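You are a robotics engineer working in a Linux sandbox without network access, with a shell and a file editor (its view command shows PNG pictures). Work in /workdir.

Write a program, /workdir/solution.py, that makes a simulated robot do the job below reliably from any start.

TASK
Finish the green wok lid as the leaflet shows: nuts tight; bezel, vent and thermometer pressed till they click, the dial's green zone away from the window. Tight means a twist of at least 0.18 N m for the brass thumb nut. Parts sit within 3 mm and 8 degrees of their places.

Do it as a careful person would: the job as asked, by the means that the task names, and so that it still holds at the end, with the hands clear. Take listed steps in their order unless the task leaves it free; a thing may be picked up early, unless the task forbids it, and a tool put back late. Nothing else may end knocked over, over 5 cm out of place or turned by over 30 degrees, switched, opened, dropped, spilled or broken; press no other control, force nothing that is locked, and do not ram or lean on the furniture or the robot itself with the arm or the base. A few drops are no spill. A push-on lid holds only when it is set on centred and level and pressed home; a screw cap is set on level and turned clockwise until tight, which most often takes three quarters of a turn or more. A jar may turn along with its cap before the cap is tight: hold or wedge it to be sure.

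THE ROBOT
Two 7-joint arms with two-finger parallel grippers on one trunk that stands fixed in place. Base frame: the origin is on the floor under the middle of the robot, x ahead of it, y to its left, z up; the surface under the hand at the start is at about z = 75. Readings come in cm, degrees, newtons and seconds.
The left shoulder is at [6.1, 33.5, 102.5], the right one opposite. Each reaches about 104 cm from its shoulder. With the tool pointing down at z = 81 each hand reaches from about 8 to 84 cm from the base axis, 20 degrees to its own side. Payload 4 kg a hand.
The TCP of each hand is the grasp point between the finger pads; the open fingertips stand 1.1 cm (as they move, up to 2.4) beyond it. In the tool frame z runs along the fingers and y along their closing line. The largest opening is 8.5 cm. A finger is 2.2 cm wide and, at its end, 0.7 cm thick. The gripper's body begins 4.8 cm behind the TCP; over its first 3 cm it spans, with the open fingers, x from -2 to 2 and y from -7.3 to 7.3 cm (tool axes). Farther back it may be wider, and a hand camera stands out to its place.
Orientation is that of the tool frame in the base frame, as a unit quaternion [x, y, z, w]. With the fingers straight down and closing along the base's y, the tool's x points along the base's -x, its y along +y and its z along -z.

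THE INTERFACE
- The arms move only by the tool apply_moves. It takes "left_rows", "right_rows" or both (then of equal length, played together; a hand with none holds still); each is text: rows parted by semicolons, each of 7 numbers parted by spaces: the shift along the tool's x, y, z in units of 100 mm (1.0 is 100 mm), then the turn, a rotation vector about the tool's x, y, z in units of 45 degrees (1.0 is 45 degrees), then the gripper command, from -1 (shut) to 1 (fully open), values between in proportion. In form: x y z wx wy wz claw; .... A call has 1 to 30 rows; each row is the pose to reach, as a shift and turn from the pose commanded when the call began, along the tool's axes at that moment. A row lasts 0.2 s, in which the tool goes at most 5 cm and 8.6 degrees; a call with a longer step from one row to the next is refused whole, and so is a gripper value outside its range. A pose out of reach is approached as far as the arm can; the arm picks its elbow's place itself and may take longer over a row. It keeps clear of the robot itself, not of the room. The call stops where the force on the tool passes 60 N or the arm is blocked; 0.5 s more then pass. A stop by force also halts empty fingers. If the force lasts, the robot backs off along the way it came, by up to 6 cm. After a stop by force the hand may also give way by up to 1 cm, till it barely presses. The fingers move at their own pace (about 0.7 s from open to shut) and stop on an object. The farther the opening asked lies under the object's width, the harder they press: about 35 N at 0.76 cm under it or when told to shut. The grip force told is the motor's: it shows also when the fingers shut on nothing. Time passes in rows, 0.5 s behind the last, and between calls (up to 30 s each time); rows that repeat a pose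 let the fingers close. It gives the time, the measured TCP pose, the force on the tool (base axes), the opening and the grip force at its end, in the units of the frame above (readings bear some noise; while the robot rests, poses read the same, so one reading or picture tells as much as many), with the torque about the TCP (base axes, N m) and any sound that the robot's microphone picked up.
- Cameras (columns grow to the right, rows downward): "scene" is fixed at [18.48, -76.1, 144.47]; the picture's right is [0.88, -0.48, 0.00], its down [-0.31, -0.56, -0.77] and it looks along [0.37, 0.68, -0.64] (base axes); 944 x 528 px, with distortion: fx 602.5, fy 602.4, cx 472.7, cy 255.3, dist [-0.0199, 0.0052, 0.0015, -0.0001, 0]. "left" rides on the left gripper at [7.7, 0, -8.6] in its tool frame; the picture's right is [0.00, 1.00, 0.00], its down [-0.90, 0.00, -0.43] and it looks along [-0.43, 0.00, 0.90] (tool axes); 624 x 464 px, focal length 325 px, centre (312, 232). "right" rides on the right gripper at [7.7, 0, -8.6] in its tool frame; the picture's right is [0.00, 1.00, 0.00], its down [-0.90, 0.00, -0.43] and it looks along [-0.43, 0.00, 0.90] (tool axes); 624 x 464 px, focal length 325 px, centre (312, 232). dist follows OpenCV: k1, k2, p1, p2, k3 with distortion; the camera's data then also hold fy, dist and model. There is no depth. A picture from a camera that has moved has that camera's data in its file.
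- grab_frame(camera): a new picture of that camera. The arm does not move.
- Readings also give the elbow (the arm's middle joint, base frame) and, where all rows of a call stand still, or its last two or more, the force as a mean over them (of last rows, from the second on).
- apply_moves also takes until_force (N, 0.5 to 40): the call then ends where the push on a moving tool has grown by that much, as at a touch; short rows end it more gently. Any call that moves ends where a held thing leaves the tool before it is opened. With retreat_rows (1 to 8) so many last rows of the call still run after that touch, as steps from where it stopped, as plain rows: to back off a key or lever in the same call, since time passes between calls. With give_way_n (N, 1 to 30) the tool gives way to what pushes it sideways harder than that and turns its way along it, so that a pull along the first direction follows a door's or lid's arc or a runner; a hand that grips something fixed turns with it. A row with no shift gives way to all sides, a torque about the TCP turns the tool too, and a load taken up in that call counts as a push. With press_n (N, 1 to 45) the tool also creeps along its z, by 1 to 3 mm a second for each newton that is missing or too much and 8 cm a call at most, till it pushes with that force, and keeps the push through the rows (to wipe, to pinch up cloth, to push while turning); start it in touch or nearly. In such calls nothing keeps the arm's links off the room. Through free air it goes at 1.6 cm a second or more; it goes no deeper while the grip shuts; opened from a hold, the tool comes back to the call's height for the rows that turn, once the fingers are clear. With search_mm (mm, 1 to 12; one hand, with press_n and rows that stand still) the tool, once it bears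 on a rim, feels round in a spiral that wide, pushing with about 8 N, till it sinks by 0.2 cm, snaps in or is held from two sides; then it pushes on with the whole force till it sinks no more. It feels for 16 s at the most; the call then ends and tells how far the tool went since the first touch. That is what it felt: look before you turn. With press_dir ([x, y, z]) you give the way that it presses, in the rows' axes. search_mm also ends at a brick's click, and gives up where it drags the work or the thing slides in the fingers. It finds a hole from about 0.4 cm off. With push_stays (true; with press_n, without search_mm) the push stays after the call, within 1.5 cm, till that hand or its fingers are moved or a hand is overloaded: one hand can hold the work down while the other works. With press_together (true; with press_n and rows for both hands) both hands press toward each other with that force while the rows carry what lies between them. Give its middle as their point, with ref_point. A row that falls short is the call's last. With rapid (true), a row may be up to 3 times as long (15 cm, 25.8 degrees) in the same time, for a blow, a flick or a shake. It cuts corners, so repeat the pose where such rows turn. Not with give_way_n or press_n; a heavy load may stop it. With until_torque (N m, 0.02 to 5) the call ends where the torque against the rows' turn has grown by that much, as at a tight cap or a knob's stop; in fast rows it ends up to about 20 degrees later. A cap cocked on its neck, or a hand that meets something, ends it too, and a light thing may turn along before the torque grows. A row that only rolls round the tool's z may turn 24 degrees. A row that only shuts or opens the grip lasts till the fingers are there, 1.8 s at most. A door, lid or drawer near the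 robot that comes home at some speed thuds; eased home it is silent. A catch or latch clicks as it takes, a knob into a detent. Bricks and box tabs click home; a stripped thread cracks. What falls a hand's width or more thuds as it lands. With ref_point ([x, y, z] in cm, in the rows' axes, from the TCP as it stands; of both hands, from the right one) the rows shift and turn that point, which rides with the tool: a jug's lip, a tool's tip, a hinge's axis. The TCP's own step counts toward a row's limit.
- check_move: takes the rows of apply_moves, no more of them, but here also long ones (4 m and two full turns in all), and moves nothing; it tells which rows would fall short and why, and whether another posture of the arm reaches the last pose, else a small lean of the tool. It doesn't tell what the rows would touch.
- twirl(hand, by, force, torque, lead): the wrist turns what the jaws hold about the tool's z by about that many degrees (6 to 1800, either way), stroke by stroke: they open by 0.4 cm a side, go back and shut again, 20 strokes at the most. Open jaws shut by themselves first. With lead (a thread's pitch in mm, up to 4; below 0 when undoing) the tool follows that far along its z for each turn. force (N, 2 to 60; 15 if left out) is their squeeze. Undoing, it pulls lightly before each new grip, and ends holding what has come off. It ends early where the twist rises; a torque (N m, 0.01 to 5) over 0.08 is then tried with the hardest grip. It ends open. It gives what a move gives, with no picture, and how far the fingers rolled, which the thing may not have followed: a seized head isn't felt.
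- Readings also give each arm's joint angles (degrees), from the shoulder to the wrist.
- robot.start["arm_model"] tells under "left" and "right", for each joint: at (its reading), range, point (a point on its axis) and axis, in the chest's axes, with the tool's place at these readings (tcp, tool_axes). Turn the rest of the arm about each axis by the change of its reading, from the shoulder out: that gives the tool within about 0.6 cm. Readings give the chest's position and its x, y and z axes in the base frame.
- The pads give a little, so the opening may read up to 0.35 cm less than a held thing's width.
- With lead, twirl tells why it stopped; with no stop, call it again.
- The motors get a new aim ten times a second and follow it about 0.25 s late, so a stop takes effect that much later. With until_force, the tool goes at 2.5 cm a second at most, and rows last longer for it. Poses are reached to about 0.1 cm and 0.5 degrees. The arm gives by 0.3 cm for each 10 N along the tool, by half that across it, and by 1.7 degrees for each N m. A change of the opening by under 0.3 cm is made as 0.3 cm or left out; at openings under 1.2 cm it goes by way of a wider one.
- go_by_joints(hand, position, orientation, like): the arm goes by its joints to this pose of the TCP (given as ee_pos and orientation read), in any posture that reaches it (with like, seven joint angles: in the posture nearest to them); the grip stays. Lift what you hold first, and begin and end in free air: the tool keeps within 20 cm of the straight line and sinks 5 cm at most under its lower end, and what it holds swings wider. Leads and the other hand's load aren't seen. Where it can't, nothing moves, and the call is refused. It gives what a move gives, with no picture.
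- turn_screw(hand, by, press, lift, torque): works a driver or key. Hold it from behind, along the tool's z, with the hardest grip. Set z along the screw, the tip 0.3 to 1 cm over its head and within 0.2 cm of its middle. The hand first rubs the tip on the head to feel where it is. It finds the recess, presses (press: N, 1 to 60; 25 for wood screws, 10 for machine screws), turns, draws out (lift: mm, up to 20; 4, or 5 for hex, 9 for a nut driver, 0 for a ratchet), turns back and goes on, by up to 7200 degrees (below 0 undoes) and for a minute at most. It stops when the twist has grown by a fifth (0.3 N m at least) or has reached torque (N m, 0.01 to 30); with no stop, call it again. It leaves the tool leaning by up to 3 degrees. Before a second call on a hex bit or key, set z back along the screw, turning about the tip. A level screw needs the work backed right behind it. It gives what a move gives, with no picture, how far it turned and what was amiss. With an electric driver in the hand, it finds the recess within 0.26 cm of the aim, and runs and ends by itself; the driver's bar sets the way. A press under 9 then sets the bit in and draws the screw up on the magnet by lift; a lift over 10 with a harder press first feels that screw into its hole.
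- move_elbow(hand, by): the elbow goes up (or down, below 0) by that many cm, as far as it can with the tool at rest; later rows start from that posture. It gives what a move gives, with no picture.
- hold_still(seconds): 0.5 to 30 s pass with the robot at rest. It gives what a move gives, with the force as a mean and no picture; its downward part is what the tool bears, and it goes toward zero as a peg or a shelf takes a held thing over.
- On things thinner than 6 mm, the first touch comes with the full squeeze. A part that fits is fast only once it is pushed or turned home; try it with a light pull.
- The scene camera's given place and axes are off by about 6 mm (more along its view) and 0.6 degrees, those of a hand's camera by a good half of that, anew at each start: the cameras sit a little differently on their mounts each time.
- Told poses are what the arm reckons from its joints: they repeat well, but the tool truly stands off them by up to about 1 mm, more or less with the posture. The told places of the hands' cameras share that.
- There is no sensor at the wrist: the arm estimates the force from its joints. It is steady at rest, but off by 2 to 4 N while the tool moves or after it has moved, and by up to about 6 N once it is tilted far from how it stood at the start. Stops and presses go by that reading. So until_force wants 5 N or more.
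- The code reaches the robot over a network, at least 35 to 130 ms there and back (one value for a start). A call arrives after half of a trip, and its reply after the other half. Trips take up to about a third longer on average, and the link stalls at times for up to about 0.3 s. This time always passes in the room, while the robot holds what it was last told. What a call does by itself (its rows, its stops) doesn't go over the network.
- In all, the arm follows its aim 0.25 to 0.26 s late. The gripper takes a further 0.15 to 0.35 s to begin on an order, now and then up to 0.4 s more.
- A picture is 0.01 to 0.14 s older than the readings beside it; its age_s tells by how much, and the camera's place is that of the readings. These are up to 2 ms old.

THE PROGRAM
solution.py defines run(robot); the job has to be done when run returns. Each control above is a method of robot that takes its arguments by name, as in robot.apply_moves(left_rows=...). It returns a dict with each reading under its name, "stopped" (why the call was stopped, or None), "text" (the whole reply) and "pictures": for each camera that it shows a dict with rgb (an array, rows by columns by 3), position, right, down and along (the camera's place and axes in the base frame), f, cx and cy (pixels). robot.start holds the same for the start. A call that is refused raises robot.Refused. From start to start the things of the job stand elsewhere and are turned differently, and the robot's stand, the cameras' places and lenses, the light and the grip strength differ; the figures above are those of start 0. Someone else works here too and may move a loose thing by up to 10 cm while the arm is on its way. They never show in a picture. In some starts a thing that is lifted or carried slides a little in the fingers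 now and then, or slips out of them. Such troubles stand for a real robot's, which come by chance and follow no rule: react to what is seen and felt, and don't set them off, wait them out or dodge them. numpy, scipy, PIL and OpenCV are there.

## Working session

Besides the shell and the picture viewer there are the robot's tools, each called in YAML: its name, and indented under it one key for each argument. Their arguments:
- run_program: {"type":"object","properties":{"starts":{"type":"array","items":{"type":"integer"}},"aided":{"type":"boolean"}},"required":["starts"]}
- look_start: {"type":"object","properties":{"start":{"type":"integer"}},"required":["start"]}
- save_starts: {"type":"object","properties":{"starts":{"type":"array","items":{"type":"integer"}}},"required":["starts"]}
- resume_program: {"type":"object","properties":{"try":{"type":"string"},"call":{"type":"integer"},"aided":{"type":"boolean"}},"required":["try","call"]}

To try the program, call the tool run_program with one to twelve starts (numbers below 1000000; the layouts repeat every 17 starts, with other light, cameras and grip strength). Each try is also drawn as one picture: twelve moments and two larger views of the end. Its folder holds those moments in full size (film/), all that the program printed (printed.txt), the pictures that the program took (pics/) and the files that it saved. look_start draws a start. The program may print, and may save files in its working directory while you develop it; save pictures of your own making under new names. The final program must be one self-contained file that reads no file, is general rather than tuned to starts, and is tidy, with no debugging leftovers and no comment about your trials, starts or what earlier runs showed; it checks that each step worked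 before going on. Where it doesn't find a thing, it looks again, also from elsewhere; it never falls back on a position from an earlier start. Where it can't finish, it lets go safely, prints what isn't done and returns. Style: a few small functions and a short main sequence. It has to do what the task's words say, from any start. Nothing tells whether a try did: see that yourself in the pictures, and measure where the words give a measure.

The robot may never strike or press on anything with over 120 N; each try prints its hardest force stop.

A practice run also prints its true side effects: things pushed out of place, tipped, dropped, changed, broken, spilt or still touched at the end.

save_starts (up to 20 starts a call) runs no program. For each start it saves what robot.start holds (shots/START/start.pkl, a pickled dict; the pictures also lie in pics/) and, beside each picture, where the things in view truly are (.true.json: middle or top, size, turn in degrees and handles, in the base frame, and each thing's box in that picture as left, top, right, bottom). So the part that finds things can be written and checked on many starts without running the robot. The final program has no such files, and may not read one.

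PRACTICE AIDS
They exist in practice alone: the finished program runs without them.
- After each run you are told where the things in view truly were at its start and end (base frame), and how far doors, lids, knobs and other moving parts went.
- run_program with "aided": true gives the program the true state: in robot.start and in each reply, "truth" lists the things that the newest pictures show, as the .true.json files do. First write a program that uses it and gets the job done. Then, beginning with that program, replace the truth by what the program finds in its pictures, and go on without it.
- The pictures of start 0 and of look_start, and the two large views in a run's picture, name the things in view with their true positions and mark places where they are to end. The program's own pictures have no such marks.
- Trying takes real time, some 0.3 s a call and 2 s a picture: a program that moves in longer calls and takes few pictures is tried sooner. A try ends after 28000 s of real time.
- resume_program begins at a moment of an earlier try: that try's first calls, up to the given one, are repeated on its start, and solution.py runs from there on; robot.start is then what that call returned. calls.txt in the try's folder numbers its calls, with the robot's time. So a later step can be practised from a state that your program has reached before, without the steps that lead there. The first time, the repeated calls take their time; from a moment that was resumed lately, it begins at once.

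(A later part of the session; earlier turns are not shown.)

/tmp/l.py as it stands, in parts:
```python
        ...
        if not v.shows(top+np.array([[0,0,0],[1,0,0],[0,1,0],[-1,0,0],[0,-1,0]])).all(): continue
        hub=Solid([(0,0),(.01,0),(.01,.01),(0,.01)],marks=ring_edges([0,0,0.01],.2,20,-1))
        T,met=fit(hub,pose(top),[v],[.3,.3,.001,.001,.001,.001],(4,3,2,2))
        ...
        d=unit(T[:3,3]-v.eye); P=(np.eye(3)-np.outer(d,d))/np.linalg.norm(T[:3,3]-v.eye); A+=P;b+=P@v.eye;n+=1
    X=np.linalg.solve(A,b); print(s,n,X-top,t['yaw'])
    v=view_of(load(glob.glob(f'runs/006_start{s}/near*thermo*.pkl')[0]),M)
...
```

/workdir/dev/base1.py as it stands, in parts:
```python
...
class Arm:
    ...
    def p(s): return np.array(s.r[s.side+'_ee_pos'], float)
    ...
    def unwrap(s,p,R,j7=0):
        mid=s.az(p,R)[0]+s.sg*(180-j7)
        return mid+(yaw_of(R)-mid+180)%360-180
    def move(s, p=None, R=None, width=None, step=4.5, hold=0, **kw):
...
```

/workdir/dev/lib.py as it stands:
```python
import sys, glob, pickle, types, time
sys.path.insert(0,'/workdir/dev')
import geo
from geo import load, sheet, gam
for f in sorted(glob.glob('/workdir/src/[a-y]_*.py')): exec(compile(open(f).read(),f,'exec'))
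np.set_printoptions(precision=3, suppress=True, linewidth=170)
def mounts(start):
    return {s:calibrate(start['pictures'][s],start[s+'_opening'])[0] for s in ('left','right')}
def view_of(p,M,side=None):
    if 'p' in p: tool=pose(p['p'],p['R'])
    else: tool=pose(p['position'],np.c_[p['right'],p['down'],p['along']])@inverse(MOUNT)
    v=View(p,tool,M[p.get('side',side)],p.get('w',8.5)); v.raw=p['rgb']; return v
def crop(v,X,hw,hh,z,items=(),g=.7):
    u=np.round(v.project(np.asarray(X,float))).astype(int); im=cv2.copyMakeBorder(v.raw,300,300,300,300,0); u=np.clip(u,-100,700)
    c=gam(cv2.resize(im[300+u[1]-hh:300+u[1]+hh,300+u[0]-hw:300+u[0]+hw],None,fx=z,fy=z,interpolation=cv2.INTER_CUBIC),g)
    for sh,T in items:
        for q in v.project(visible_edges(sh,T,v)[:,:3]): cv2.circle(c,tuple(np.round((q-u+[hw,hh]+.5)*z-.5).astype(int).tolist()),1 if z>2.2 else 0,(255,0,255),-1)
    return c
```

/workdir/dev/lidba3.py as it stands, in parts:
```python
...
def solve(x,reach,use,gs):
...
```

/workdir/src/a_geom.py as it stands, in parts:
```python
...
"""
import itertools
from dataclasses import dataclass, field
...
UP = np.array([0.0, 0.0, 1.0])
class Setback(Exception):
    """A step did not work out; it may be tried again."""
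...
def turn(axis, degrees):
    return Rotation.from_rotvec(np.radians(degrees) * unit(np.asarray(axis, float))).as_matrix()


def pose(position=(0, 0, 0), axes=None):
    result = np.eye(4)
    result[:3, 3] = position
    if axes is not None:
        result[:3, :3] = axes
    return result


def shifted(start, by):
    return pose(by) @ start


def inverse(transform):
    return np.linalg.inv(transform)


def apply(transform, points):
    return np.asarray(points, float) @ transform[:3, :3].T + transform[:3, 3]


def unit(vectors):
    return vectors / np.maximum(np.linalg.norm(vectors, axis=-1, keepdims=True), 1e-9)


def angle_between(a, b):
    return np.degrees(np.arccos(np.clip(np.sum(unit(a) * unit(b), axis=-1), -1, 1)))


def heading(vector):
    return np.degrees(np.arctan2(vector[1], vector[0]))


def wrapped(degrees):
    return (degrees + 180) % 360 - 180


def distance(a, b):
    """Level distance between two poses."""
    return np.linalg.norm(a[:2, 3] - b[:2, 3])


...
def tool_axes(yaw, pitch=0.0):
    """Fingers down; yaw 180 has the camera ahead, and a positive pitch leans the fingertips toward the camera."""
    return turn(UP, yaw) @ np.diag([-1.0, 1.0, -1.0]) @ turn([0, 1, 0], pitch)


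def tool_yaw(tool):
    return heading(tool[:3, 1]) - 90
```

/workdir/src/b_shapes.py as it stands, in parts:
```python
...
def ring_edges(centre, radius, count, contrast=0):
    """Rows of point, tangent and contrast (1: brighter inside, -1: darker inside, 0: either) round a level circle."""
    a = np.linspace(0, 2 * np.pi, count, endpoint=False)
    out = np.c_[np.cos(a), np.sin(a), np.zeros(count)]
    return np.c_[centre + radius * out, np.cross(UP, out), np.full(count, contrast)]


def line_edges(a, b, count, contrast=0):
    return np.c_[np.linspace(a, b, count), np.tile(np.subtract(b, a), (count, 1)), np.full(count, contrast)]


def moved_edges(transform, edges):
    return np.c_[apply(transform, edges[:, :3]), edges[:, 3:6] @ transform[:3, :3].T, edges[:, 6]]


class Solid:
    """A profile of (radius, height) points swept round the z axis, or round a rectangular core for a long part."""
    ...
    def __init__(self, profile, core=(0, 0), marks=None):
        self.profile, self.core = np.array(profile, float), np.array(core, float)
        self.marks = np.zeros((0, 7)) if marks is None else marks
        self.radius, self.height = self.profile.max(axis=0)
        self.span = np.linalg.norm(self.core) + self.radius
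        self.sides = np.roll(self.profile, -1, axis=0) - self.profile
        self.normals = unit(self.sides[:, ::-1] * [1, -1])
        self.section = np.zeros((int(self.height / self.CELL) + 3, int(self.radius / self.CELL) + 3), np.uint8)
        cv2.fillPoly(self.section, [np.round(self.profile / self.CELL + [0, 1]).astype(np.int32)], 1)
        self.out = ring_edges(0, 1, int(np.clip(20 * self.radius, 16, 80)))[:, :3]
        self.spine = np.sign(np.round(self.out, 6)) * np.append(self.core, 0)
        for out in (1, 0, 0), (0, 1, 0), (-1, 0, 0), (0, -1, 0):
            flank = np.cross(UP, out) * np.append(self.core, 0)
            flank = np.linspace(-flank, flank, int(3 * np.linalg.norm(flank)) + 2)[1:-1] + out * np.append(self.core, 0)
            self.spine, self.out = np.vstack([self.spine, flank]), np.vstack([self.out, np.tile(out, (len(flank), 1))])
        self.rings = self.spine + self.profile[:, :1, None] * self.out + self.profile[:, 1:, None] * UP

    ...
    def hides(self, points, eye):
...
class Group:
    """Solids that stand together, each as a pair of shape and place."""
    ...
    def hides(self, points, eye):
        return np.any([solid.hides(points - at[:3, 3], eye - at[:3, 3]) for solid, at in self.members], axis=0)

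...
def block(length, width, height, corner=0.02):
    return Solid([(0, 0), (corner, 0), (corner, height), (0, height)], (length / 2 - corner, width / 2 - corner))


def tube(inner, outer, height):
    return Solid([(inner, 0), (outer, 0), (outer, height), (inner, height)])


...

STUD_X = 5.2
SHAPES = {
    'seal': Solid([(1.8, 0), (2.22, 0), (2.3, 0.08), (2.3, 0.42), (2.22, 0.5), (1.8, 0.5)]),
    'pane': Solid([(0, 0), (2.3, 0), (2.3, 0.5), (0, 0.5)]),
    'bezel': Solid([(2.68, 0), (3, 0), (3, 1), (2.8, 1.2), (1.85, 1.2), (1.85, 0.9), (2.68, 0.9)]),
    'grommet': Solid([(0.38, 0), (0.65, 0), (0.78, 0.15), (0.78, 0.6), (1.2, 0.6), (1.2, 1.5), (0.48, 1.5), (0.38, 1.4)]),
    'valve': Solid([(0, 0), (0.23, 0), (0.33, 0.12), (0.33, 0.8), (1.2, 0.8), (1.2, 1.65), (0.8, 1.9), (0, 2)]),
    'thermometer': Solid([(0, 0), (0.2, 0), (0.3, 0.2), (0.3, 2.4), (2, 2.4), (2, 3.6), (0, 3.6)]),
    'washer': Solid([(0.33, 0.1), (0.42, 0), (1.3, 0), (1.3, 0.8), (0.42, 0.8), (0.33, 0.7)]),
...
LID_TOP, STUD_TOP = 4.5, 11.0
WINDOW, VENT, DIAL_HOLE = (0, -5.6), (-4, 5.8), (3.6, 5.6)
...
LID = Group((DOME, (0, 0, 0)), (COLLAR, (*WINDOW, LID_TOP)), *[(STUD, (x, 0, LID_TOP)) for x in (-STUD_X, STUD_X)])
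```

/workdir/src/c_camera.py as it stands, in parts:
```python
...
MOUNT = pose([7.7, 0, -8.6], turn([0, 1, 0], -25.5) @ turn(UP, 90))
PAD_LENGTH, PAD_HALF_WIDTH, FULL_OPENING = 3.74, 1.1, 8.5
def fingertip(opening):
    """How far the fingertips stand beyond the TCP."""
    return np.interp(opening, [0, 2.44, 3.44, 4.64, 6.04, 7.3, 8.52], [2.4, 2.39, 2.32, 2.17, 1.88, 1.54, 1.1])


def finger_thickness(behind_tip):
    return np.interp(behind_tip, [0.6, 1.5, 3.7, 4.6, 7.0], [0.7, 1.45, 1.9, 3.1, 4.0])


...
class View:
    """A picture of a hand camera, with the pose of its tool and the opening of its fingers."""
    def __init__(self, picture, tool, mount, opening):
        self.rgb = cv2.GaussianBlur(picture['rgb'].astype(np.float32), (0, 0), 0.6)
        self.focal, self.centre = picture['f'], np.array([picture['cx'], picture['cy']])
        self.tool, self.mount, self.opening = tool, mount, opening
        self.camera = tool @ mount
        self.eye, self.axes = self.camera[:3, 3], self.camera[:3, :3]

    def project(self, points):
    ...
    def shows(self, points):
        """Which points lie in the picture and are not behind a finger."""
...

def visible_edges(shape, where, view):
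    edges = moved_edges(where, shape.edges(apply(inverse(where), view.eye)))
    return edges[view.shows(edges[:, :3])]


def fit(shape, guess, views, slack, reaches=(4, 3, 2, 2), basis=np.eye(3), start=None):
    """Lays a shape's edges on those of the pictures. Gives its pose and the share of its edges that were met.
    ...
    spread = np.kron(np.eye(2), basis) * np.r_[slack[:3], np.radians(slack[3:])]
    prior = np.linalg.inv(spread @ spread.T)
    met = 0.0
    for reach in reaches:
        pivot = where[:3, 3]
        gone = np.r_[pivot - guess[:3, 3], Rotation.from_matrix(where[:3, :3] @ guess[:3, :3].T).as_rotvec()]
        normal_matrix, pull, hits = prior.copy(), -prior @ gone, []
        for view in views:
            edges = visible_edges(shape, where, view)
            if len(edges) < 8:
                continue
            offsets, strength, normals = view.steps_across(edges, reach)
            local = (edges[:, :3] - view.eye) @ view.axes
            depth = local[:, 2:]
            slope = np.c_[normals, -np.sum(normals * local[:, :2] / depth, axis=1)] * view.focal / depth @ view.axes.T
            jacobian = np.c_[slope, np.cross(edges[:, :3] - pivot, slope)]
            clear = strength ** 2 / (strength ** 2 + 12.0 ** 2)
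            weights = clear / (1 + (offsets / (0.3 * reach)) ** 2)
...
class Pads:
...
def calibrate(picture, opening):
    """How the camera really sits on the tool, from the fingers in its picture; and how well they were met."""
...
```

View /workdir/v/a.png

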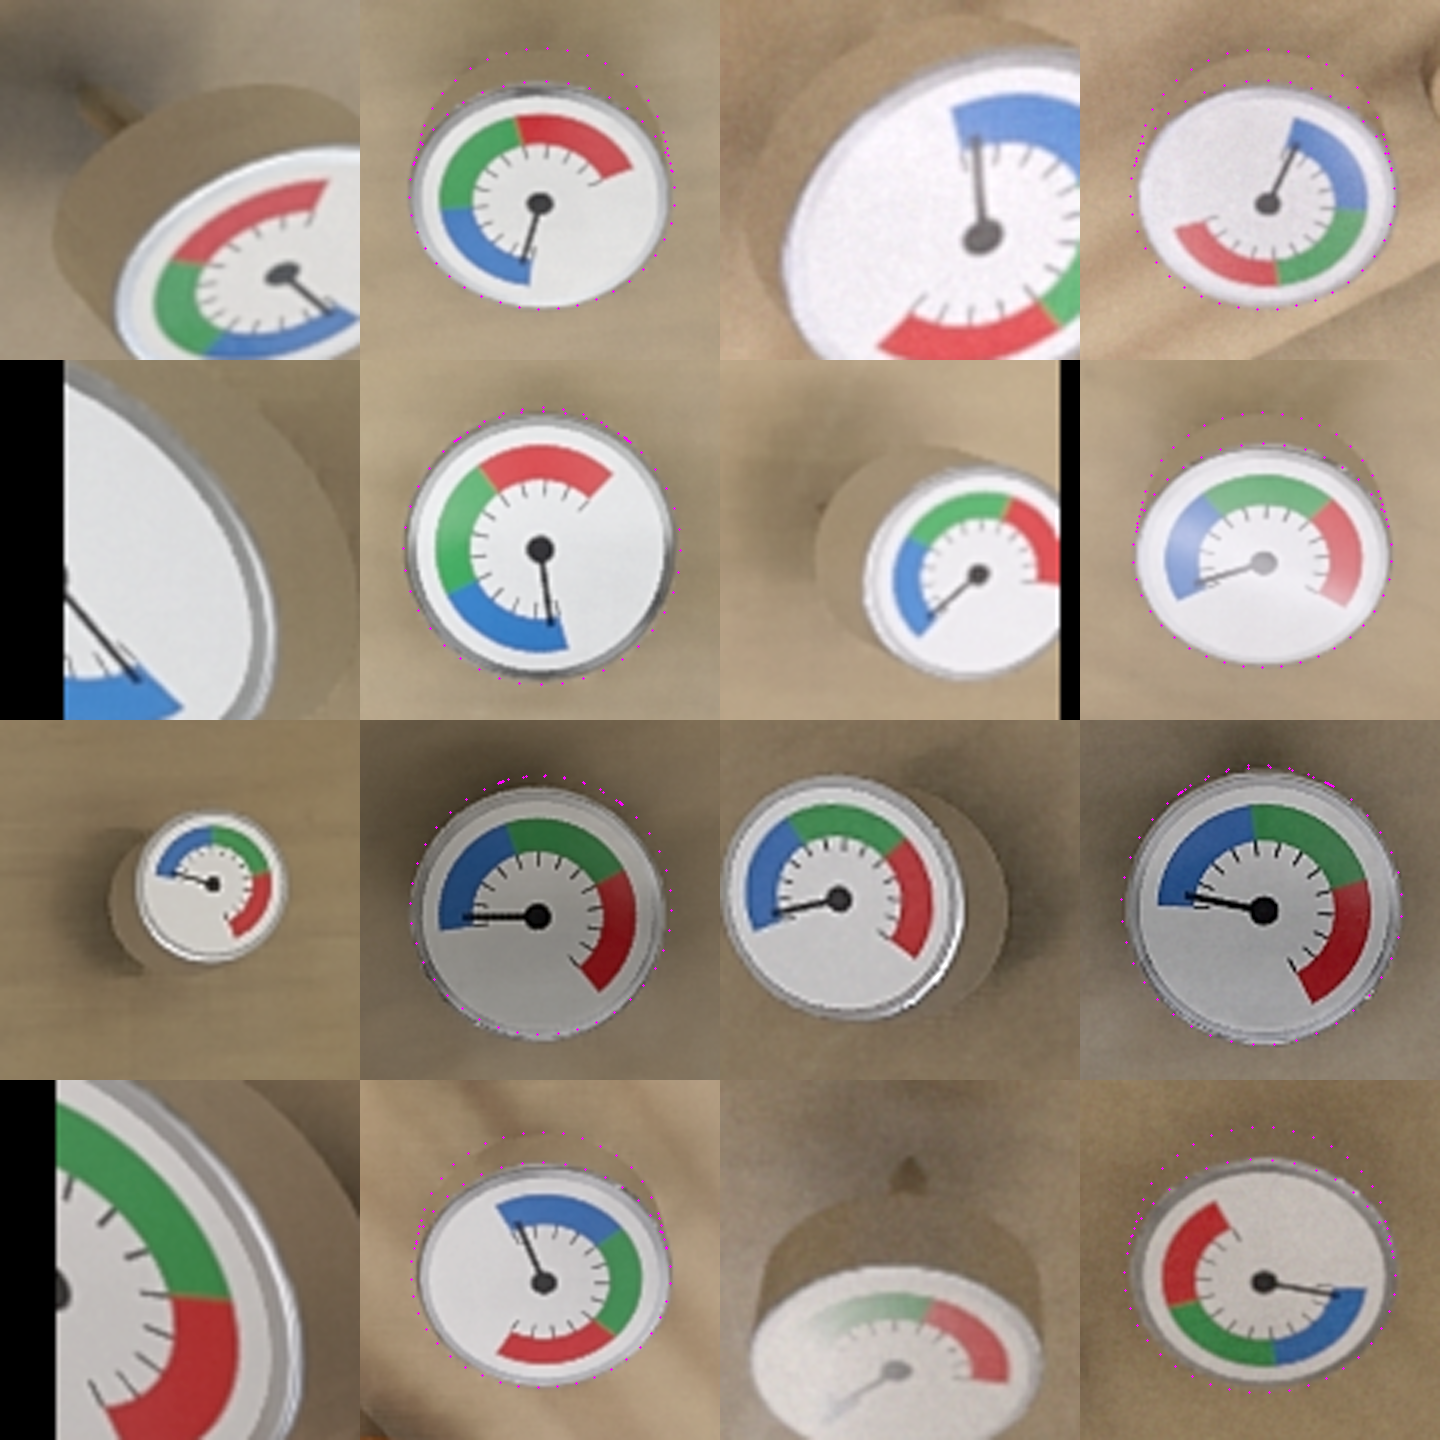

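```bash
cd /workdir && cat >> dev/lib.py <<'E'
import os
if os.path.exists('/workdir/v/a.png'): os.remove('/workdir/v/a.png')
E
python3 - <<'E'
s=open('/tmp/l.py').read()
s=s.replace("hub=Solid([(0,0),(.01,0),(.01,.01),(0,.01)],marks=ring_edges([0,0,0.01],.2,20,-1))","hub=Pads(1); hub.lines=ring_edges([0,0,0],.2,20,-1)").replace("np.linalg.solve(A,b)","np.linalg.lstsq(A,b)[0]")
open('/tmp/l.py','w').write(s)
E
python3 /tmp/l.py
```

```text
17 7 [-0.004  0.013  0.05 ] -43.0
19 7 [ 0.05  -0.095 -0.013] -167.0
23 6 [ 0.023  0.031 -0.003] -13.0
24 5 [-0.006 -0.04   0.013] -66.0
25 4 [-0.138  0.115 -0.087] -128.0
27 5 [-0.05  -0.019 -0.05 ] -128.0
29 7 [-0.073 -0.026 -0.019] 144.0
30 7 [-0.085 -0.027  0.057] -64.0
```

View /workdir/v/a.png

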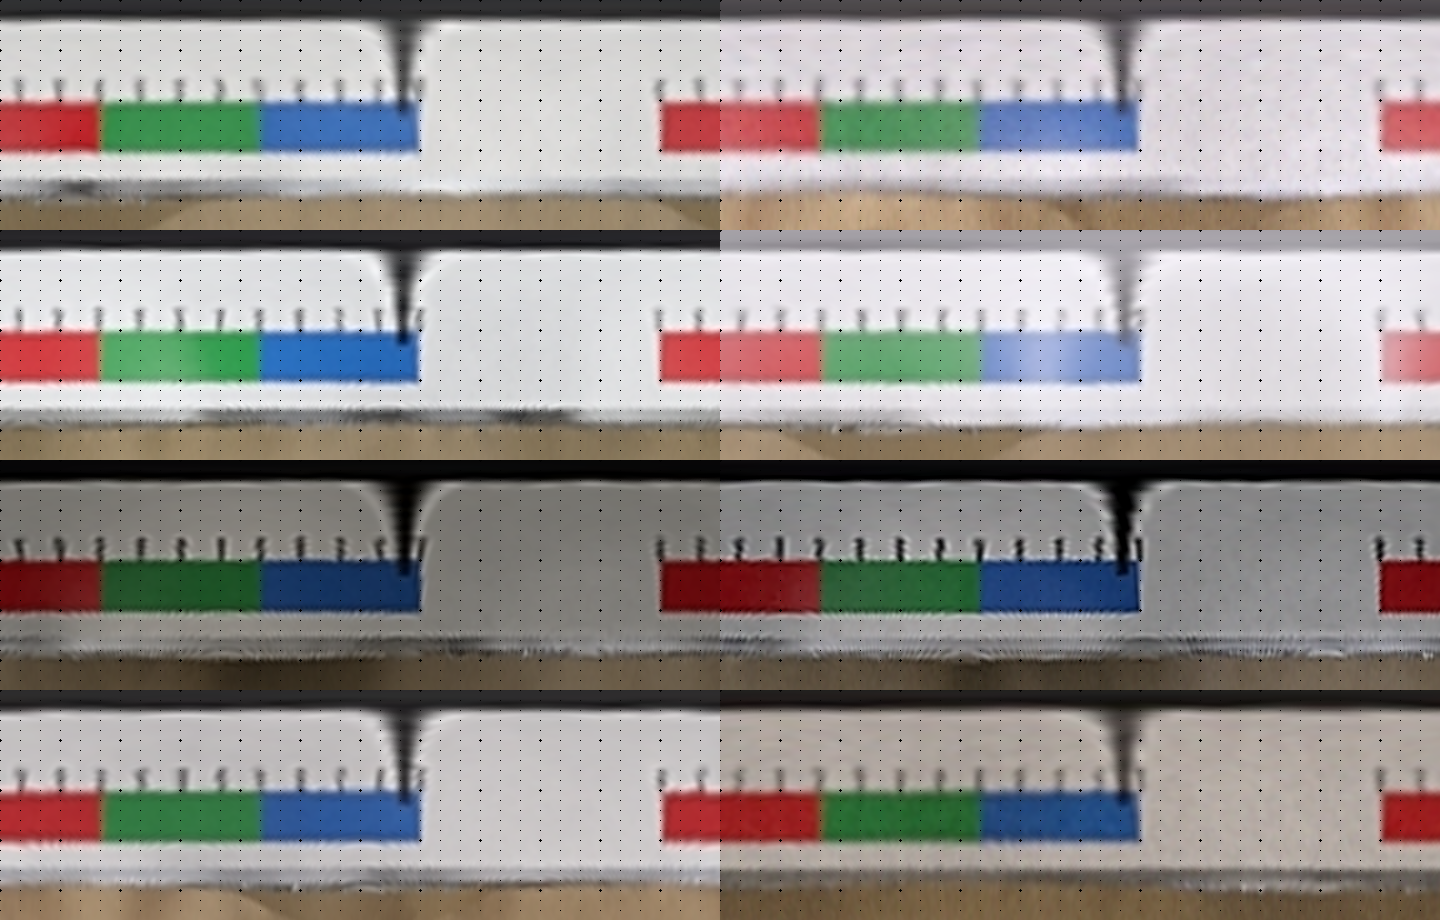

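```bash
cd /workdir && python3 - <<'E'
s=open('src/b_shapes.py').read()
s=s.replace('''    'thermometer': Solid([(0, 0), (0.2, 0), (0.3, 0.2), (0.3, 2.4), (2, 2.4), (2, 3.6), (0, 3.6)]),''',
'''    'thermometer': Solid([(0, 0), (0.1, 0), (0.3, 0.4), (0.3, 2.4), (2, 2.4), (1.98, 3.53), (1.8, 3.6), (0, 3.6)],
                         marks=dial_marks(3.6)),''')
s=s.replace('''STUD_X = 5.2
''','''def dial_marks(height):
    """The hub and the outlines of the three zones; the green one lies toward +y."""
    arcs = np.vstack([ring_edges([0, 0, height], 1.02, 48, 1), ring_edges([0, 0, height], 1.51, 60, -1)])
    arcs = arcs[arcs[:, 1] > -0.45 * np.hypot(arcs[:, 0], arcs[:, 1])]
    border = line_edges((1.1, 0, height), (1.43, 0, height), 5)
    borders = [moved_edges(pose(axes=turn(UP, angle)), border) for angle in (-30, 50, 130, 210)]
    return np.vstack([arcs, ring_edges([0, 0, height], 0.2, 12, -1), *borders])


STUD_X = 5.2
''')
s=s.replace('''        self.span = np.linalg.norm(self.core) + self.radius
''','''        self.span = np.linalg.norm(self.core) + self.radius
        self.members = [(self, pose())]
''')
s+='''BOARD_TOP, RAIL_TOP, STAND_TOP = 0.8, 1.8, 1.2
BOARD = Group((block(23, 14.9, BOARD_TOP), (0, 0, 0)), (block(13.9, 2.2, 1), (-3.47, 3.8, BOARD_TOP)),
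              (tube(0.42, 0.8, 1.1), (0.52, -3.95, BOARD_TOP)), (tube(0.42, 0.8, 2.4), (7.55, -3.8, BOARD_TOP)))
STAND = Group(*[(block(1.6, 5.6, STAND_TOP), (x, 0, -STAND_TOP)) for x in (-3, 3)])
LEAFLET = Group(*[(block(1, 42.5, 1.75 * (x + 1)), (x + 0.3, 0, 0)) for x in range(16)])


@dataclass
class Kind:
    """How a part is handled."""
    grip_height: float        # the middle of the band that the fingers take
    drop: float = 0.0         # it may be let go this far above its place
    push: float = 0.0         # N to make it click
    lean: float = 30.0        # the most that the tool may lean as it sets the part
    squeeze: float = 0.8      # the opening asked lies this far under its width


KINDS = {
    'seal': Kind(0.25, drop=0.8, squeeze=0.3),
    'pane': Kind(0.25, drop=0.5),
    'bezel': Kind(0.5, push=25),
    'thermometer': Kind(2.95, push=25, lean=55),
    'grommet': Kind(1.05, push=25, lean=55),
    'valve': Kind(1.22, push=25, lean=55),
    'washer': Kind(0.4, drop=0.8),
    'shield': Kind(0.15, drop=1.2),
    'post': Kind(2.1, drop=0.5),
    'bar': Kind(0.8, drop=0.5),
    'nut': Kind(0.8, lean=0),
}


@dataclass
class Step:
    """A part's place on the lid, and the height at which it first meets what receives it."""
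    name: str
    spot: tuple
    seat: float
    entry: float

    def on(self, lid):
        return lid @ pose([*self.spot, self.seat])


STUDS = [(-STUD_X, 0), (STUD_X, 0)]
STEPS = [Step('seal', WINDOW, 4.5, 5.2), Step('pane', WINDOW, 5.0, 5.2), Step('bezel', WINDOW, 4.6, 5.5),
         Step('thermometer', DIAL_HOLE, 2.1, 4.5), Step('grommet', VENT, 3.9, 4.5), Step('valve', VENT, 4.6, 5.4),
         *[Step('washer', stud, 4.5, STUD_TOP) for stud in STUDS], Step('shield', (0, 0), 5.3, STUD_TOP),
         *[Step('post', stud, 5.6, STUD_TOP) for stud in STUDS], Step('bar', (0, 0), 8.4, STUD_TOP),
         *[Step('nut', stud, 10.0, STUD_TOP) for stud in STUDS]]
'''
open('src/b_shapes.py','w').write(s)
s=open('src/c_camera.py').read()
s=s.replace('''        self.eye, self.axes = self.camera[:3, 3], self.camera[:3, :3]
''','''        self.eye, self.axes = self.camera[:3, 3], self.camera[:3, :3]
''')
s=s.replace('''def visible_edges(shape, where, view):
    edges = moved_edges(where, shape.edges(apply(inverse(where), view.eye)))
    return edges[view.shows(edges[:, :3])]


def fit(shape, guess, views, slack, reaches=(4, 3, 2, 2), basis=np.eye(3), start=None):''','''def unhidden(points, view, others):
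    """Which points show in a view, past the other things, each a pair of shape and pose."""
    seen = view.shows(points)
    for shape, where in others:
        seen &= ~shape.hides(apply(inverse(where), points + 0.05 * UP), apply(inverse(where), view.eye))
    return seen


def visible_edges(shape, where, view, others=()):
    edges = moved_edges(where, shape.edges(apply(inverse(where), view.eye)))
    return edges[unhidden(edges[:, :3], view, others)]


def fit(shape, guess, views, slack, reaches=(4, 3, 2, 2), basis=np.eye(3), start=None, others=()):''')
s=s.replace("edges = visible_edges(shape, where, view)\n            if","edges = visible_edges(shape, where, view, others)\n            if")
open('src/c_camera.py','w').write(s)
E
cat > src/d_room.py <<'E'


# ---------------------------------------------------------------- room for the hand

def box_points(low, high, step):
    grid = np.stack(np.meshgrid(*[np.linspace(a, b, int((b - a) / step) + 2) for a, b in zip(low, high)]), -1)
    return grid[np.any((grid == low) | (grid == high), axis=-1)]


@functools.cache
def hand_points(opening):
    """Points all over the fingers, the gripper, the wrist and what is bolted to it, in the tool frame."""
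    points = [box_points((-2.1, -6.4 - opening / 8, -7.8), (2.1, 6.4 + opening / 8, -4.7), 1.1),
              box_points((-6.8, -4.3, -14), (4.3, 4.3, -7.8), 1.6), box_points((-4.5, -4.5, -31), (4.5, 4.5, -14), 4),
              box_points((4.3, -2.3, -13), (11.5, 2.3, -7.2), 1.6), box_points((4, -5, -18), (10, 5, -13), 4)]
    for behind in 0, 0.3, 0.6, 1, 1.5, 2.2, 3, 3.7, 4.6, 5.6, 6.6:
        across = np.linspace(-1, 1, 6) * (PAD_HALF_WIDTH if behind < 3.5 else 2)
        aside = opening / 2 + np.linspace(0, finger_thickness(behind), 3)
        points.append(list(itertools.product(across, [*aside, *-aside], [fingertip(opening) - behind])))
    return np.vstack(points)


class Relief:
    """How high things stand, on a grid over the table, once for each of four margins round them."""
    CELL, CORNER, SIZE = 0.1, np.array([10, -75]), np.array([1000, 1500])
    MARGINS = (0.15, 0.4, 0.8, 2.0)
    GAPS = np.array([0.1, 0.15, 0.2, 2.0])

    def __init__(self, table, things):
        self.table = table
        patches = []
        for shape, where in things:
            for solid, at in shape.members:
                rings = apply(where @ at, solid.rings)
                for band in np.concatenate([rings, np.roll(rings, 1, axis=0)], axis=1):
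                    patches.append((band[:, 2].max(), cv2.convexHull(self.cells(band))))
        layers = [np.full(self.SIZE[::-1], table, np.float32) for _ in self.MARGINS]
        for height, outline in sorted(patches, key=lambda patch: patch[0]):
            for layer, margin in zip(layers, self.MARGINS if height > table else ()):
                cv2.fillConvexPoly(layer, outline, height)
                cv2.polylines(layer, [outline], True, height, int(2 * margin / self.CELL))
        self.heights = np.dstack(layers)

    def cells(self, points):
        return np.clip(np.round((points[..., :2] - self.CORNER) / self.CELL), 0, self.SIZE - 1).astype(np.int32)

    def lift_needed(self, tools, points):
        """For each tool pose and margin, how much higher the tool would have to be for its points to be clear."""
        points = points @ tools[:, :3, :3].transpose(0, 2, 1) + tools[:, None, :3, 3]
        cells = self.cells(points)
        return (self.heights[cells[..., 1], cells[..., 0]] - points[..., 2:]).max(axis=1) + self.GAPS
E
cat > src/e_arm.py <<'E'


# ---------------------------------------------------------------- the arms

UPPER_ARM, FOREARM, WRIST_TO_TCP = 42.1, 31.4, 30.95
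EASY_REACH, FULL_REACH = 72.0, 73.2
TRAVEL_HEIGHT = 7.0


def between(start, goal, swing, stride=4.5):
    """Poses from one to the other, the tool swinging by so many degrees about the vertical."""
    rest = Rotation.from_matrix(start[:3, :3].T @ turn(UP, -swing) @ goal[:3, :3]).as_rotvec()
    way = goal[:3, 3] - start[:3, 3]
    count = int(max(np.linalg.norm(way) / stride, np.hypot(swing, np.degrees(np.linalg.norm(rest))) / 7.5)) + 1
    return np.array([pose(start[:3, 3] + share * way,
                          turn(UP, share * swing) @ start[:3, :3] @ Rotation.from_rotvec(share * rest).as_matrix())
                     for share in np.arange(1, count + 1) / count])


class Arm:
    def __init__(self, robot, side):
        self.robot, self.side, self.readings = robot, side, robot.start
        self.sign = 1 if side == 'left' else -1
        chest = pose(robot.start['chest position'], np.transpose(robot.start['chest axes']))
        self.shoulder = apply(chest, robot.start['arm_model'][side]['point'][1])
        self.width = FULL_OPENING
        self.mount = calibrate(robot.start['pictures'][side], self.opening)[0]
        self.load = None

    def reading(self, name):
        return np.array(self.readings[f'{self.side}_{name}'], float)

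    @property
    def tool(self):
        return pose(self.reading('ee_pos'), Rotation.from_quat(self.reading('orientation')).as_matrix())

    @property
    def opening(self):
        return float(self.reading('opening'))

    def look(self):
        picture = self.robot.grab_frame(camera=self.side)['pictures'][self.side]
        return View(picture, self.tool, self.mount, self.opening)

    def to_wrist(self, tools):
        return tools[:, :3, 3] - WRIST_TO_TCP * tools[:, :3, 2] - self.shoulder

    def posture(self, tools):
        """With the elbow up: the wrist's distance, the upper arm's slope, the wrist's bend and the tool's roll."""
        wrist = self.to_wrist(tools)
        reach, along = np.linalg.norm(wrist, axis=1, keepdims=True), unit(wrist)
        foot = (UPPER_ARM ** 2 - FOREARM ** 2 + reach ** 2) / (2 * reach)
        elbow = foot * along + np.sqrt(np.maximum(UPPER_ARM ** 2 - foot ** 2, 0)) * unit(UP - along * along[:, 2:])
        hinge = np.cross(wrist - elbow, tools[:, :3, 2])
        roll = np.degrees(np.arctan2(np.sum(hinge * -tools[:, :3, 0], axis=1), np.sum(hinge * -tools[:, :3, 1], axis=1)))
        slope = angle_between(elbow, UP) * np.sign(np.sum(elbow[:, :2] * wrist[:, :2], axis=1))
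        return reach[:, 0], slope, angle_between(wrist - elbow, tools[:, :3, 2]), roll

    def strain(self, tools):
        """How awkward these poses are for the arm; infinite where it can't take them."""
        reach, slope, bend, roll = self.posture(tools)
        limits = [(reach, 69, FULL_REACH), (-reach, -38, -28), (-slope, -22, -6), (-bend, -35, -18), (bend, 100, 112),
                  (np.abs(roll), 100, 150)]
        shares = np.array([np.maximum(value - easy, 0) / (most - easy) for value, easy, most in limits])
        return np.where(shares.max(axis=0) > 1, np.inf, 4 * (shares ** 2).sum(axis=0))

    def within_reach(self, tools):
        """The poses, drawn toward the shoulder where they are too far from it."""
        wrist, tools = self.to_wrist(tools), tools.copy()
        excess = np.hypot(*wrist[:, :2].T) - np.sqrt(EASY_REACH ** 2 - wrist[:, 2] ** 2)
        tools[:, :2, 3] -= np.maximum(excess, 0)[:, None] * unit(wrist[:, :2])
        return tools

    def call(self, control, **arguments):
        self.readings = getattr(self.robot, control)(**arguments)
        return self.readings

    def follow(self, tools, **options):
        """Moves through the poses. Tells whether a touch ended the move."""
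        for first in range(0, len(tools), 30):
            steps = inverse(self.tool) @ tools[first:first + 30]
            rows = np.c_[steps[:, :3, 3] / 10, Rotation.from_matrix(steps[:, :3, :3]).as_rotvec(degrees=True) / 45,
                         np.full(len(steps), np.clip(2 * self.width / FULL_OPENING - 1, -1, 1))]
            text = ';'.join(' '.join(f'{value:.5f}' for value in row) for row in rows)
            stopped = self.call('apply_moves', **{f'{self.side}_rows': text}, **options)['stopped']
            if options and stopped:
                return True
            missed = np.linalg.norm(self.tool[:3, 3] - tools[first:first + 30][-1, :3, 3])
            if stopped or missed > 1 and not options:
                raise Setback(f'the {self.side} arm did not get through: {stopped or "it fell short"}')
        return False

    def line_to(self, goal, stride=4.5, **options):
        return self.follow(between(self.tool, goal, 0, stride), **options)

    def settle(self, goal):
        """Goes to a pose nearby, and corrects what is left over."""
        for _ in range(4):
            self.line_to(goal, 2)
            if distance(self.tool, goal) < 0.04:
                break

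    def lower(self, by, force=7):
        """Goes straight down until it has gone so far or touches. Tells whether it touched."""
        return self.line_to(shifted(self.tool, -by * UP), 0.35, until_force=force)

    def rise(self, by):
        self.follow(self.within_reach(between(self.tool, shifted(self.tool, by * UP), 0, 2)))

    def open_to(self, width):
        self.width = min(width, FULL_OPENING)
        self.follow(np.array([self.tool]))

    def swing_to(self, goal):
        """The way across to a pose, swinging to the side that keeps the wrist's roll within its range."""
        def final_roll(way):
            rolls = np.r_[self.sign * self.reading('joint angles')[6], self.posture(way)[3]]
            return abs(np.unwrap(rolls, period=360)[-1])

        swing = wrapped(tool_yaw(goal) - tool_yaw(self.tool))
        ways = [between(self.tool, goal, angle, 4) for angle in (swing, swing - np.copysign(360, swing))]
        return ways[final_roll(ways[0]) > 180 > final_roll(ways[1])]

    def travel(self, goal, relief):
        """Goes up as far as the things on the way ask for, across, and down to a pose."""
        start, way = self.tool, self.swing_to(goal)
        points = hand_points(round(max(self.width, self.opening), 1))
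        if self.load:
            points = np.vstack([points, apply(self.load.held, self.load.shape.rings.reshape(-1, 3))])
        lowest = (way[:, 2, :3] @ points.T).min(axis=1)
        clear = way[:, 2, 3] + relief.lift_needed(self.within_reach(way), points)[:, -1]
        way[:, 2, 3] = np.maximum(way[:, 2, 3], max(clear.max(), relief.table + TRAVEL_HEIGHT - lowest.min()))
        top = shifted(start, max(way[0, 2, 3] - start[2, 3], 0) * UP)
        way = np.concatenate([between(start, top, 0, 3), way, between(way[-1], goal, 0, 3), [goal]])
        self.follow(self.within_reach(way))

    def park(self, relief):
        home = pose([self.shoulder[0] + 38, self.shoulder[1] + 20 * self.sign, relief.table + 21],
                    tool_axes(180 + 28 * self.sign))
        if distance(self.tool, home) > 3:
            self.travel(home, relief)
E
cat > src/f_plan.py <<'E'


# ---------------------------------------------------------------- choosing a grip

CLEARANCE = 1.0
STEEPEST = 62.0


@dataclass
class Load:
    """A part in the fingers: its pose in the tool frame and its width between them."""
    name: str
    held: np.ndarray
    width: float

    @property
    def shape(self):
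        return SHAPES[self.name]


@dataclass
class Goal:
    """Where a part may be set; if it is keyed, it has to face the way that this pose does."""
    where: np.ndarray
    lean: float = STEEPEST
    drop: float = 0.2
    keyed: bool = False
    rise: float = 0.0


@dataclass
class Plan:
    cost: float
    arm: Arm
    load: Load
    pick: np.ndarray
    place: np.ndarray
    goal: Goal
    drop: float


@functools.cache
def grips(name):
    """The ways to hold a part across its axis, each with a cost for how little of it the pads cover."""
    shape, found = SHAPES[name], []
    heights = np.arange(0.01, shape.height, 0.02)
    radii = shape.CELL * np.array([np.flatnonzero(shape.section[int(h / shape.CELL) + 1]).max() for h in heights])
    long = shape.core.any()
    offsets = (0, -0.6, 0.6, -3.4, 3.4) if long else (0, -0.35, 0.35, -0.7, 0.7)
    for lean, offset, depth in itertools.product(range(-180, 180, 10), offsets, (-0.1, 0.05, 0.15, 0.3, 0.45, 0.65, 0.9)):
        axes = tool_axes(0, lean).T
        x, z = (np.outer(heights - KINDS[name].grip_height, axes[:, 2]) + [0 if long else offset, 0, -depth]).T[::2]
        radius = radii[(np.abs(x) < PAD_HALF_WIDTH + 0.2) & (z < 0.15)].max(initial=0)
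        covered = 0.02 * np.sum((np.abs(x) < PAD_HALF_WIDTH - 0.2) & (z < 0) & (radii > radius - 0.09))
        if covered > 0.19 and radius > 0.7 * shape.radius:
            width = 2 * (radius + shape.core[1])
            middle = [0 if long else offset, 0, fingertip(width) - depth]
            held = pose(middle - axes @ [offset if long else 0, 0, KINDS[name].grip_height], axes)
            overlap = np.min([covered / min(0.8, 0.7 * shape.height), 1]) + np.min([depth + 0.15, 0.3])
            found.append((8 * (1.3 - overlap) + 0.8 * abs(offset), lean, Load(name, held, width)))
    return found


def spins(shape, where):
    """The turns about its axis that leave a part's outline as it is, beginning with one that has its y level."""
    first = heading(where[2, :2]) if abs(where[2, 2]) < 0.999 and not shape.core.any() else 0
    return np.array([pose(axes=turn(UP, first + angle)) for angle in range(0, 360, 180 if shape.core.any() else 10)])


def rate(arm, relief, load, tools, drop, rise):
    """The cost of having the hand at each of these poses, and how far above each it has to stay."""
    leans = angle_between(tools[:, :3, 2], -UP)
    costs = np.maximum(arm.strain(tools), arm.strain(shifted(tools, rise * UP))) + (leans / 20) ** 2 / 2 + leans / 20
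    costs[(leans > STEEPEST) | (np.abs(tools[:, 2, 1]) > 0.3)] = np.inf
    lifts, able = np.zeros(len(tools)), np.isfinite(costs)
    if able.any():
        needed = np.maximum(*[relief.lift_needed(tools[able], hand_points(round(load.width + extra, 1)))
                              for extra in (0, CLEARANCE)])
        lifts[able] = np.maximum(needed[:, 0], 0)
        cramped = (needed[:, 1:3] > lifts[able, None] + 0.11) @ [4, 1.5] + 0.5 * (needed[:, 3] > lifts[able] + 2.1)
        costs[able] += np.where(needed[:, 0] > drop, np.inf, cramped + 3 * lifts[able])
    return costs, lifts


def plan_move(arms, relief, name, where, goals):
    """The easiest way for one arm to take a part from where it is to one of the goals, or None."""
    best, turns = None, spins(SHAPES[name], where)
    options = []
    for (cost, lean, load), goal in itertools.product(grips(name), goals):
        leans = [angle_between((at @ turns @ inverse(load.held))[:, :3, 2], -UP).min() for at in (where, goal.where)]
        if leans[0] <= STEEPEST and leans[1] <= goal.lean + 2:
            options.append((cost + sum(leans) / 20, cost, load, goal))
    for (least, cost, load, goal), arm in itertools.product(sorted(options, key=lambda option: option[0]), arms):
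        if best and least > best.cost:
            break
        picks = where @ turns @ inverse(load.held)
        places = goal.where @ (turns if goal.keyed else spins(load.shape, goal.where)) @ inverse(load.held)
        pick_costs = rate(arm, relief, load, picks, 0, 0)[0]
        if not np.isfinite(pick_costs).any():
            continue
        place_costs, lifts = rate(arm, relief, load, places, goal.drop, goal.rise)
        swings = np.abs(arm.posture(picks)[3][:, None] - arm.posture(places)[3])
        costs = cost + pick_costs[:, None] + place_costs + swings / 200
        if goal.keyed:
            costs[~np.eye(len(costs), dtype=bool)] = np.inf
        i, j = np.unravel_index(costs.argmin(), costs.shape)
        if costs[i, j] < (best.cost if best else np.inf):
            held = Load(name, inverse(picks[i]) @ where, load.width)
            best = Plan(costs[i, j], arm, held, picks[i], places[j], goal, lifts[j])
    return best
E
sed -i 's/^import itertools/import functools\nimport itertools/' src/a_geom.py
cat > /tmp/l.py <<'E'
import sys; sys.path.insert(0,'/workdir/dev')
from lib import *
import json
class Rb: pass
NAMES={'orange window seal':'seal','window pane':'pane','heat shield':'shield','beech lid bar':'bar','white heat washer':'washer','black lid post':'post','window bezel':'bezel','black vent grommet':'grommet','red steam valve':'valve','lid thermometer':'thermometer','brass thumb nut':'nut'}
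for s in range(17):
    rb=Rb(); rb.start=load(f'shots/{s}/start.pkl')
    calibrate_=calibrate
    import lib; lib.calibrate=lambda *a:(MOUNT,1)
    arms=[Arm(rb,x) for x in ('left','right')]
    if s<2:
        for a in arms: print(a.posture(a.tool[None]),a.reading('joint angles'))
    T={}
    for f in glob.glob(f'shots/{s}/pics/*.true.json'):
        for t in json.load(open(f))['things']: T[(t['name'],tuple(t['centre']))]=t
    T=list(T.values())
    l=[t for t in T if t['name']=='green wok lid'][0]; lid=pose([*l['centre'][:2],75],turn(UP,l['yaw']))
    parts=[(NAMES[t['name']],pose([*t['centre'][:2],t['foot_top_z'][0]],turn(UP,t['yaw']))) for t in T if t['name'] in NAMES]
    sh=[w for n,w in parts if n=='shield'][0]; o=np.round((sh[:3,3]-[75.8,-31.5,76.2])/5)*5
    fix=[(LID,lid),(BOARD,pose(o+[65.2,19.5,75])),(STAND,sh),(LEAFLET,pose([o[0]+85,lid[1,3]-2,75]))]
    out=[]; t0=time.time()
    for st in STEPS:
        k=[i for i,p in enumerate(parts) if p[0]==st.name][0]; n,w=parts.pop(k)
        rel=Relief(75,fix+[(SHAPES[a],b) for a,b in parts])
        K=KINDS[n]; p=plan_move(arms,rel,n,w,[Goal(st.on(lid),K.lean,K.drop,n=='thermometer',st.entry-st.seat+.3)])
        fix.append((SHAPES[n],st.on(lid)))
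        out.append(n[:3]+':'+('NONE%s'%w[:2,3] if p is None else '%s%.0f/%.0f/%.1f'%(p.arm.side[0],p.cost,angle_between(p.pick[:3,2],-UP),p.drop)))
    print(s,' '.join(out),'%.0fs'%(time.time()-t0))
E
python3 /tmp/l.py
```

```text
(array([56.096]), array([19.342]), array([79.206]), array([149.621])) [  7.4  22.4 -33.3  81.1  12.2  80.2 139.2]
(array([52.96]), array([12.779]), array([78.226]), array([-156.239])) [-10.8  17.5 -45.5  88.5  12.6  79.3 144.3]
0 sea:l2/0/0.7 pan:l1/0/0.2 bez:l6/0/0.0 the:r2/10/0.0 gro:l6/20/0.0 val:r4/10/0.0 was:r2/10/0.0 was:r1/0/0.0 shi:r6/0/0.0 pos:l3/10/0.0 pos:r2/0/0.0 bar:r1/0/0.0 nut:r2/0/0.0 nut:r1/0/0.0 15s
(array([59.978]), array([30.805]), array([77.648]), array([154.467])) [  6.9  34.4 -32.9  71.   18.1  79.6 141.5]
(array([50.175]), array([8.417]), array([76.242]), array([179.595])) [121.7 -40.5  78.8  96.1  39.7  92.5 135.8]
1 sea:l2/0/0.7 pan:l1/0/0.2 bez:l14/30/0.0 the:r0/0/0.0 gro:r1/0/0.0 val:l3/0/0.0 was:r8/20/0.0 was:r2/10/0.0 shi:r6/0/0.0 pos:r2/0/0.0 pos:r2/0/0.0 bar:r0/0/0.0 nut:r1/0/0.0 nut:r1/0/0.0 12s
2 sea:l2/0/0.7 pan:l1/0/0.2 bez:l11/0/0.0 the:l3/10/0.0 gro:l3/0/0.0 val:l3/0/0.0 was:r3/10/0.0 was:r2/0/0.0 shi:r9/0/0.0 pos:r4/10/0.0 pos:r3/10/0.0 bar:r3/10/0.0 nut:NONE[ 81.7 -29.3] nut:r3/0/0.0 15s
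3 sea:l4/10/0.8 pan:l2/10/0.4 bez:l8/10/0.0 the:r2/10/0.0 gro:l6/20/0.0 val:l6/20/0.0 was:r2/10/0.0 was:r1/0/0.0 shi:NONE[ 80.8 -31.5] pos:l3/10/0.0 pos:r2/0/0.0 bar:r4/0/0.0 nut:r3/0/0.0 nut:r1/0/0.0 17s
4 sea:l2/0/0.7 pan:l1/0/0.2 bez:l7/0/0.0 the:l4/20/0.0 gro:l2/0/0.0 val:l2/0/0.0 was:r2/10/0.0 was:r1/0/0.0 shi:r7/0/0.0 pos:l2/0/0.0 pos:r2/0/0.0 bar:r2/10/0.0 nut:NONE[ 51.1 -41.4] nut:r1/0/0.0 12s
5 sea:l2/0/0.7 pan:l1/0/0.2 bez:l12/30/0.0 the:l2/10/0.0 gro:l1/0/0.0 val:l1/0/0.0 was:l1/0/0.0 was:r2/0/0.0 shi:r7/10/0.7 pos:l2/0/0.0 pos:l2/0/0.0 bar:r3/10/0.0 nut:l1/0/0.0 nut:r2/0/0.0 10s
6 sea:l2/0/0.7 pan:l1/0/0.2 bez:l6/0/0.0 the:l1/0/0.0 gro:l1/0/0.0 val:l5/20/0.0 was:r1/0/0.0 was:r7/20/0.0 shi:r7/0/0.0 pos:l3/10/0.0 pos:r3/10/0.0 bar:r1/10/0.0 nut:r1/0/0.0 nut:r1/0/0.0 11s
7 sea:l2/0/0.7 pan:l1/0/0.2 bez:l18/0/0.0 the:l1/0/0.0 gro:l1/0/0.0 val:l3/0/0.0 was:r1/0/0.0 was:r4/10/0.0 shi:r6/10/0.7 pos:r2/0/0.0 pos:l4/10/0.0 bar:r1/0/0.0 nut:r1/0/0.0 nut:r1/0/0.0 10s
8 sea:l2/0/0.7 pan:l1/0/0.2 bez:l6/0/0.0 the:l7/20/0.0 gro:l3/10/0.0 val:r0/0/0.0 was:r1/0/0.0 was:r3/10/0.0 shi:r6/0/0.0 pos:r2/0/0.0 pos:r3/10/0.0 bar:r0/0/0.0 nut:l1/0/0.0 nut:r1/0/0.0 13s
9 sea:l2/0/0.7 pan:l1/0/0.2 bez:l7/0/0.0 the:l3/10/0.0 gro:r1/0/0.0 val:l3/10/0.0 was:r1/0/0.0 was:r1/0/0.0 shi:r6/0/0.0 pos:r2/0/0.0 pos:r3/0/0.0 bar:r1/0/0.0 nut:r1/0/0.0 nut:r1/0/0.0 14s
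10 sea:l2/0/0.7 pan:l1/0/0.2 bez:NONE[72.3 10.5] the:l2/10/0.0 gro:r1/0/0.0 val:r0/0/0.0 was:r1/0/0.0 was:l1/0/0.0 shi:r6/0/0.0 pos:r3/0/0.0 pos:r2/0/0.0 bar:r0/0/0.0 nut:r2/0/0.0 nut:r2/0/0.0 11s
11 sea:l2/0/0.7 pan:l1/0/0.2 bez:l11/20/0.0 the:r0/0/0.0 gro:l3/10/0.0 val:r1/0/0.0 was:r1/0/0.0 was:l2/10/0.0 shi:r6/0/0.0 pos:r2/0/0.0 pos:r2/0/0.0 bar:r0/0/0.0 nut:l1/0/0.0 nut:r1/0/0.0 10s
12 sea:l2/0/0.7 pan:l1/0/0.2 bez:l6/0/0.0 the:l1/0/0.0 gro:l1/0/0.0 val:l0/0/0.0 was:r1/0/0.0 was:NONE[ 86.4 -18.1] shi:r7/0/0.0 pos:r2/0/0.0 pos:r4/10/0.0 bar:r2/10/0.0 nut:r1/0/0.0 nut:NONE[ 73.5 -34.4] 11s
13 sea:l2/0/0.7 pan:l1/0/0.2 bez:r7/0/0.0 the:r0/0/0.0 gro:r2/0/0.0 val:l1/0/0.0 was:r1/0/0.0 was:r5/20/0.0 shi:r6/0/0.0 pos:l2/0/0.0 pos:r2/0/0.0 bar:r0/0/0.0 nut:l1/0/0.0 nut:r1/0/0.0 12s
14 sea:l2/0/0.7 pan:l1/0/0.2 bez:NONE[73.6 27.5] the:r3/10/0.0 gro:l4/10/0.0 val:r3/10/0.0 was:r1/0/0.0 was:r1/0/0.0 shi:r6/0/0.0 pos:r2/0/0.0 pos:r2/0/0.0 bar:r0/0/0.0 nut:NONE[ 85.  -38.7] nut:r1/0/0.0 14s
15 sea:l2/0/0.7 pan:l1/0/0.2 bez:r7/0/0.0 the:r1/0/0.0 gro:l2/0/0.0 val:l1/0/0.0 was:r2/10/0.0 was:l2/10/0.0 shi:r6/0/0.0 pos:r2/0/0.0 pos:r2/0/0.0 bar:r0/0/0.0 nut:r1/0/0.0 nut:l3/0/0.0 12s
16 sea:l2/0/0.7 pan:l1/0/0.2 bez:r8/10/0.0 the:NONE[83.6 18.7] gro:l1/0/0.0 val:l0/0/0.0 was:l1/0/0.0 was:r1/0/0.0 shi:r6/0/0.0 pos:r2/0/0.0 pos:r2/0/0.0 bar:r0/0/0.0 nut:r4/0/0.0 nut:r1/0/0.0 10s
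```

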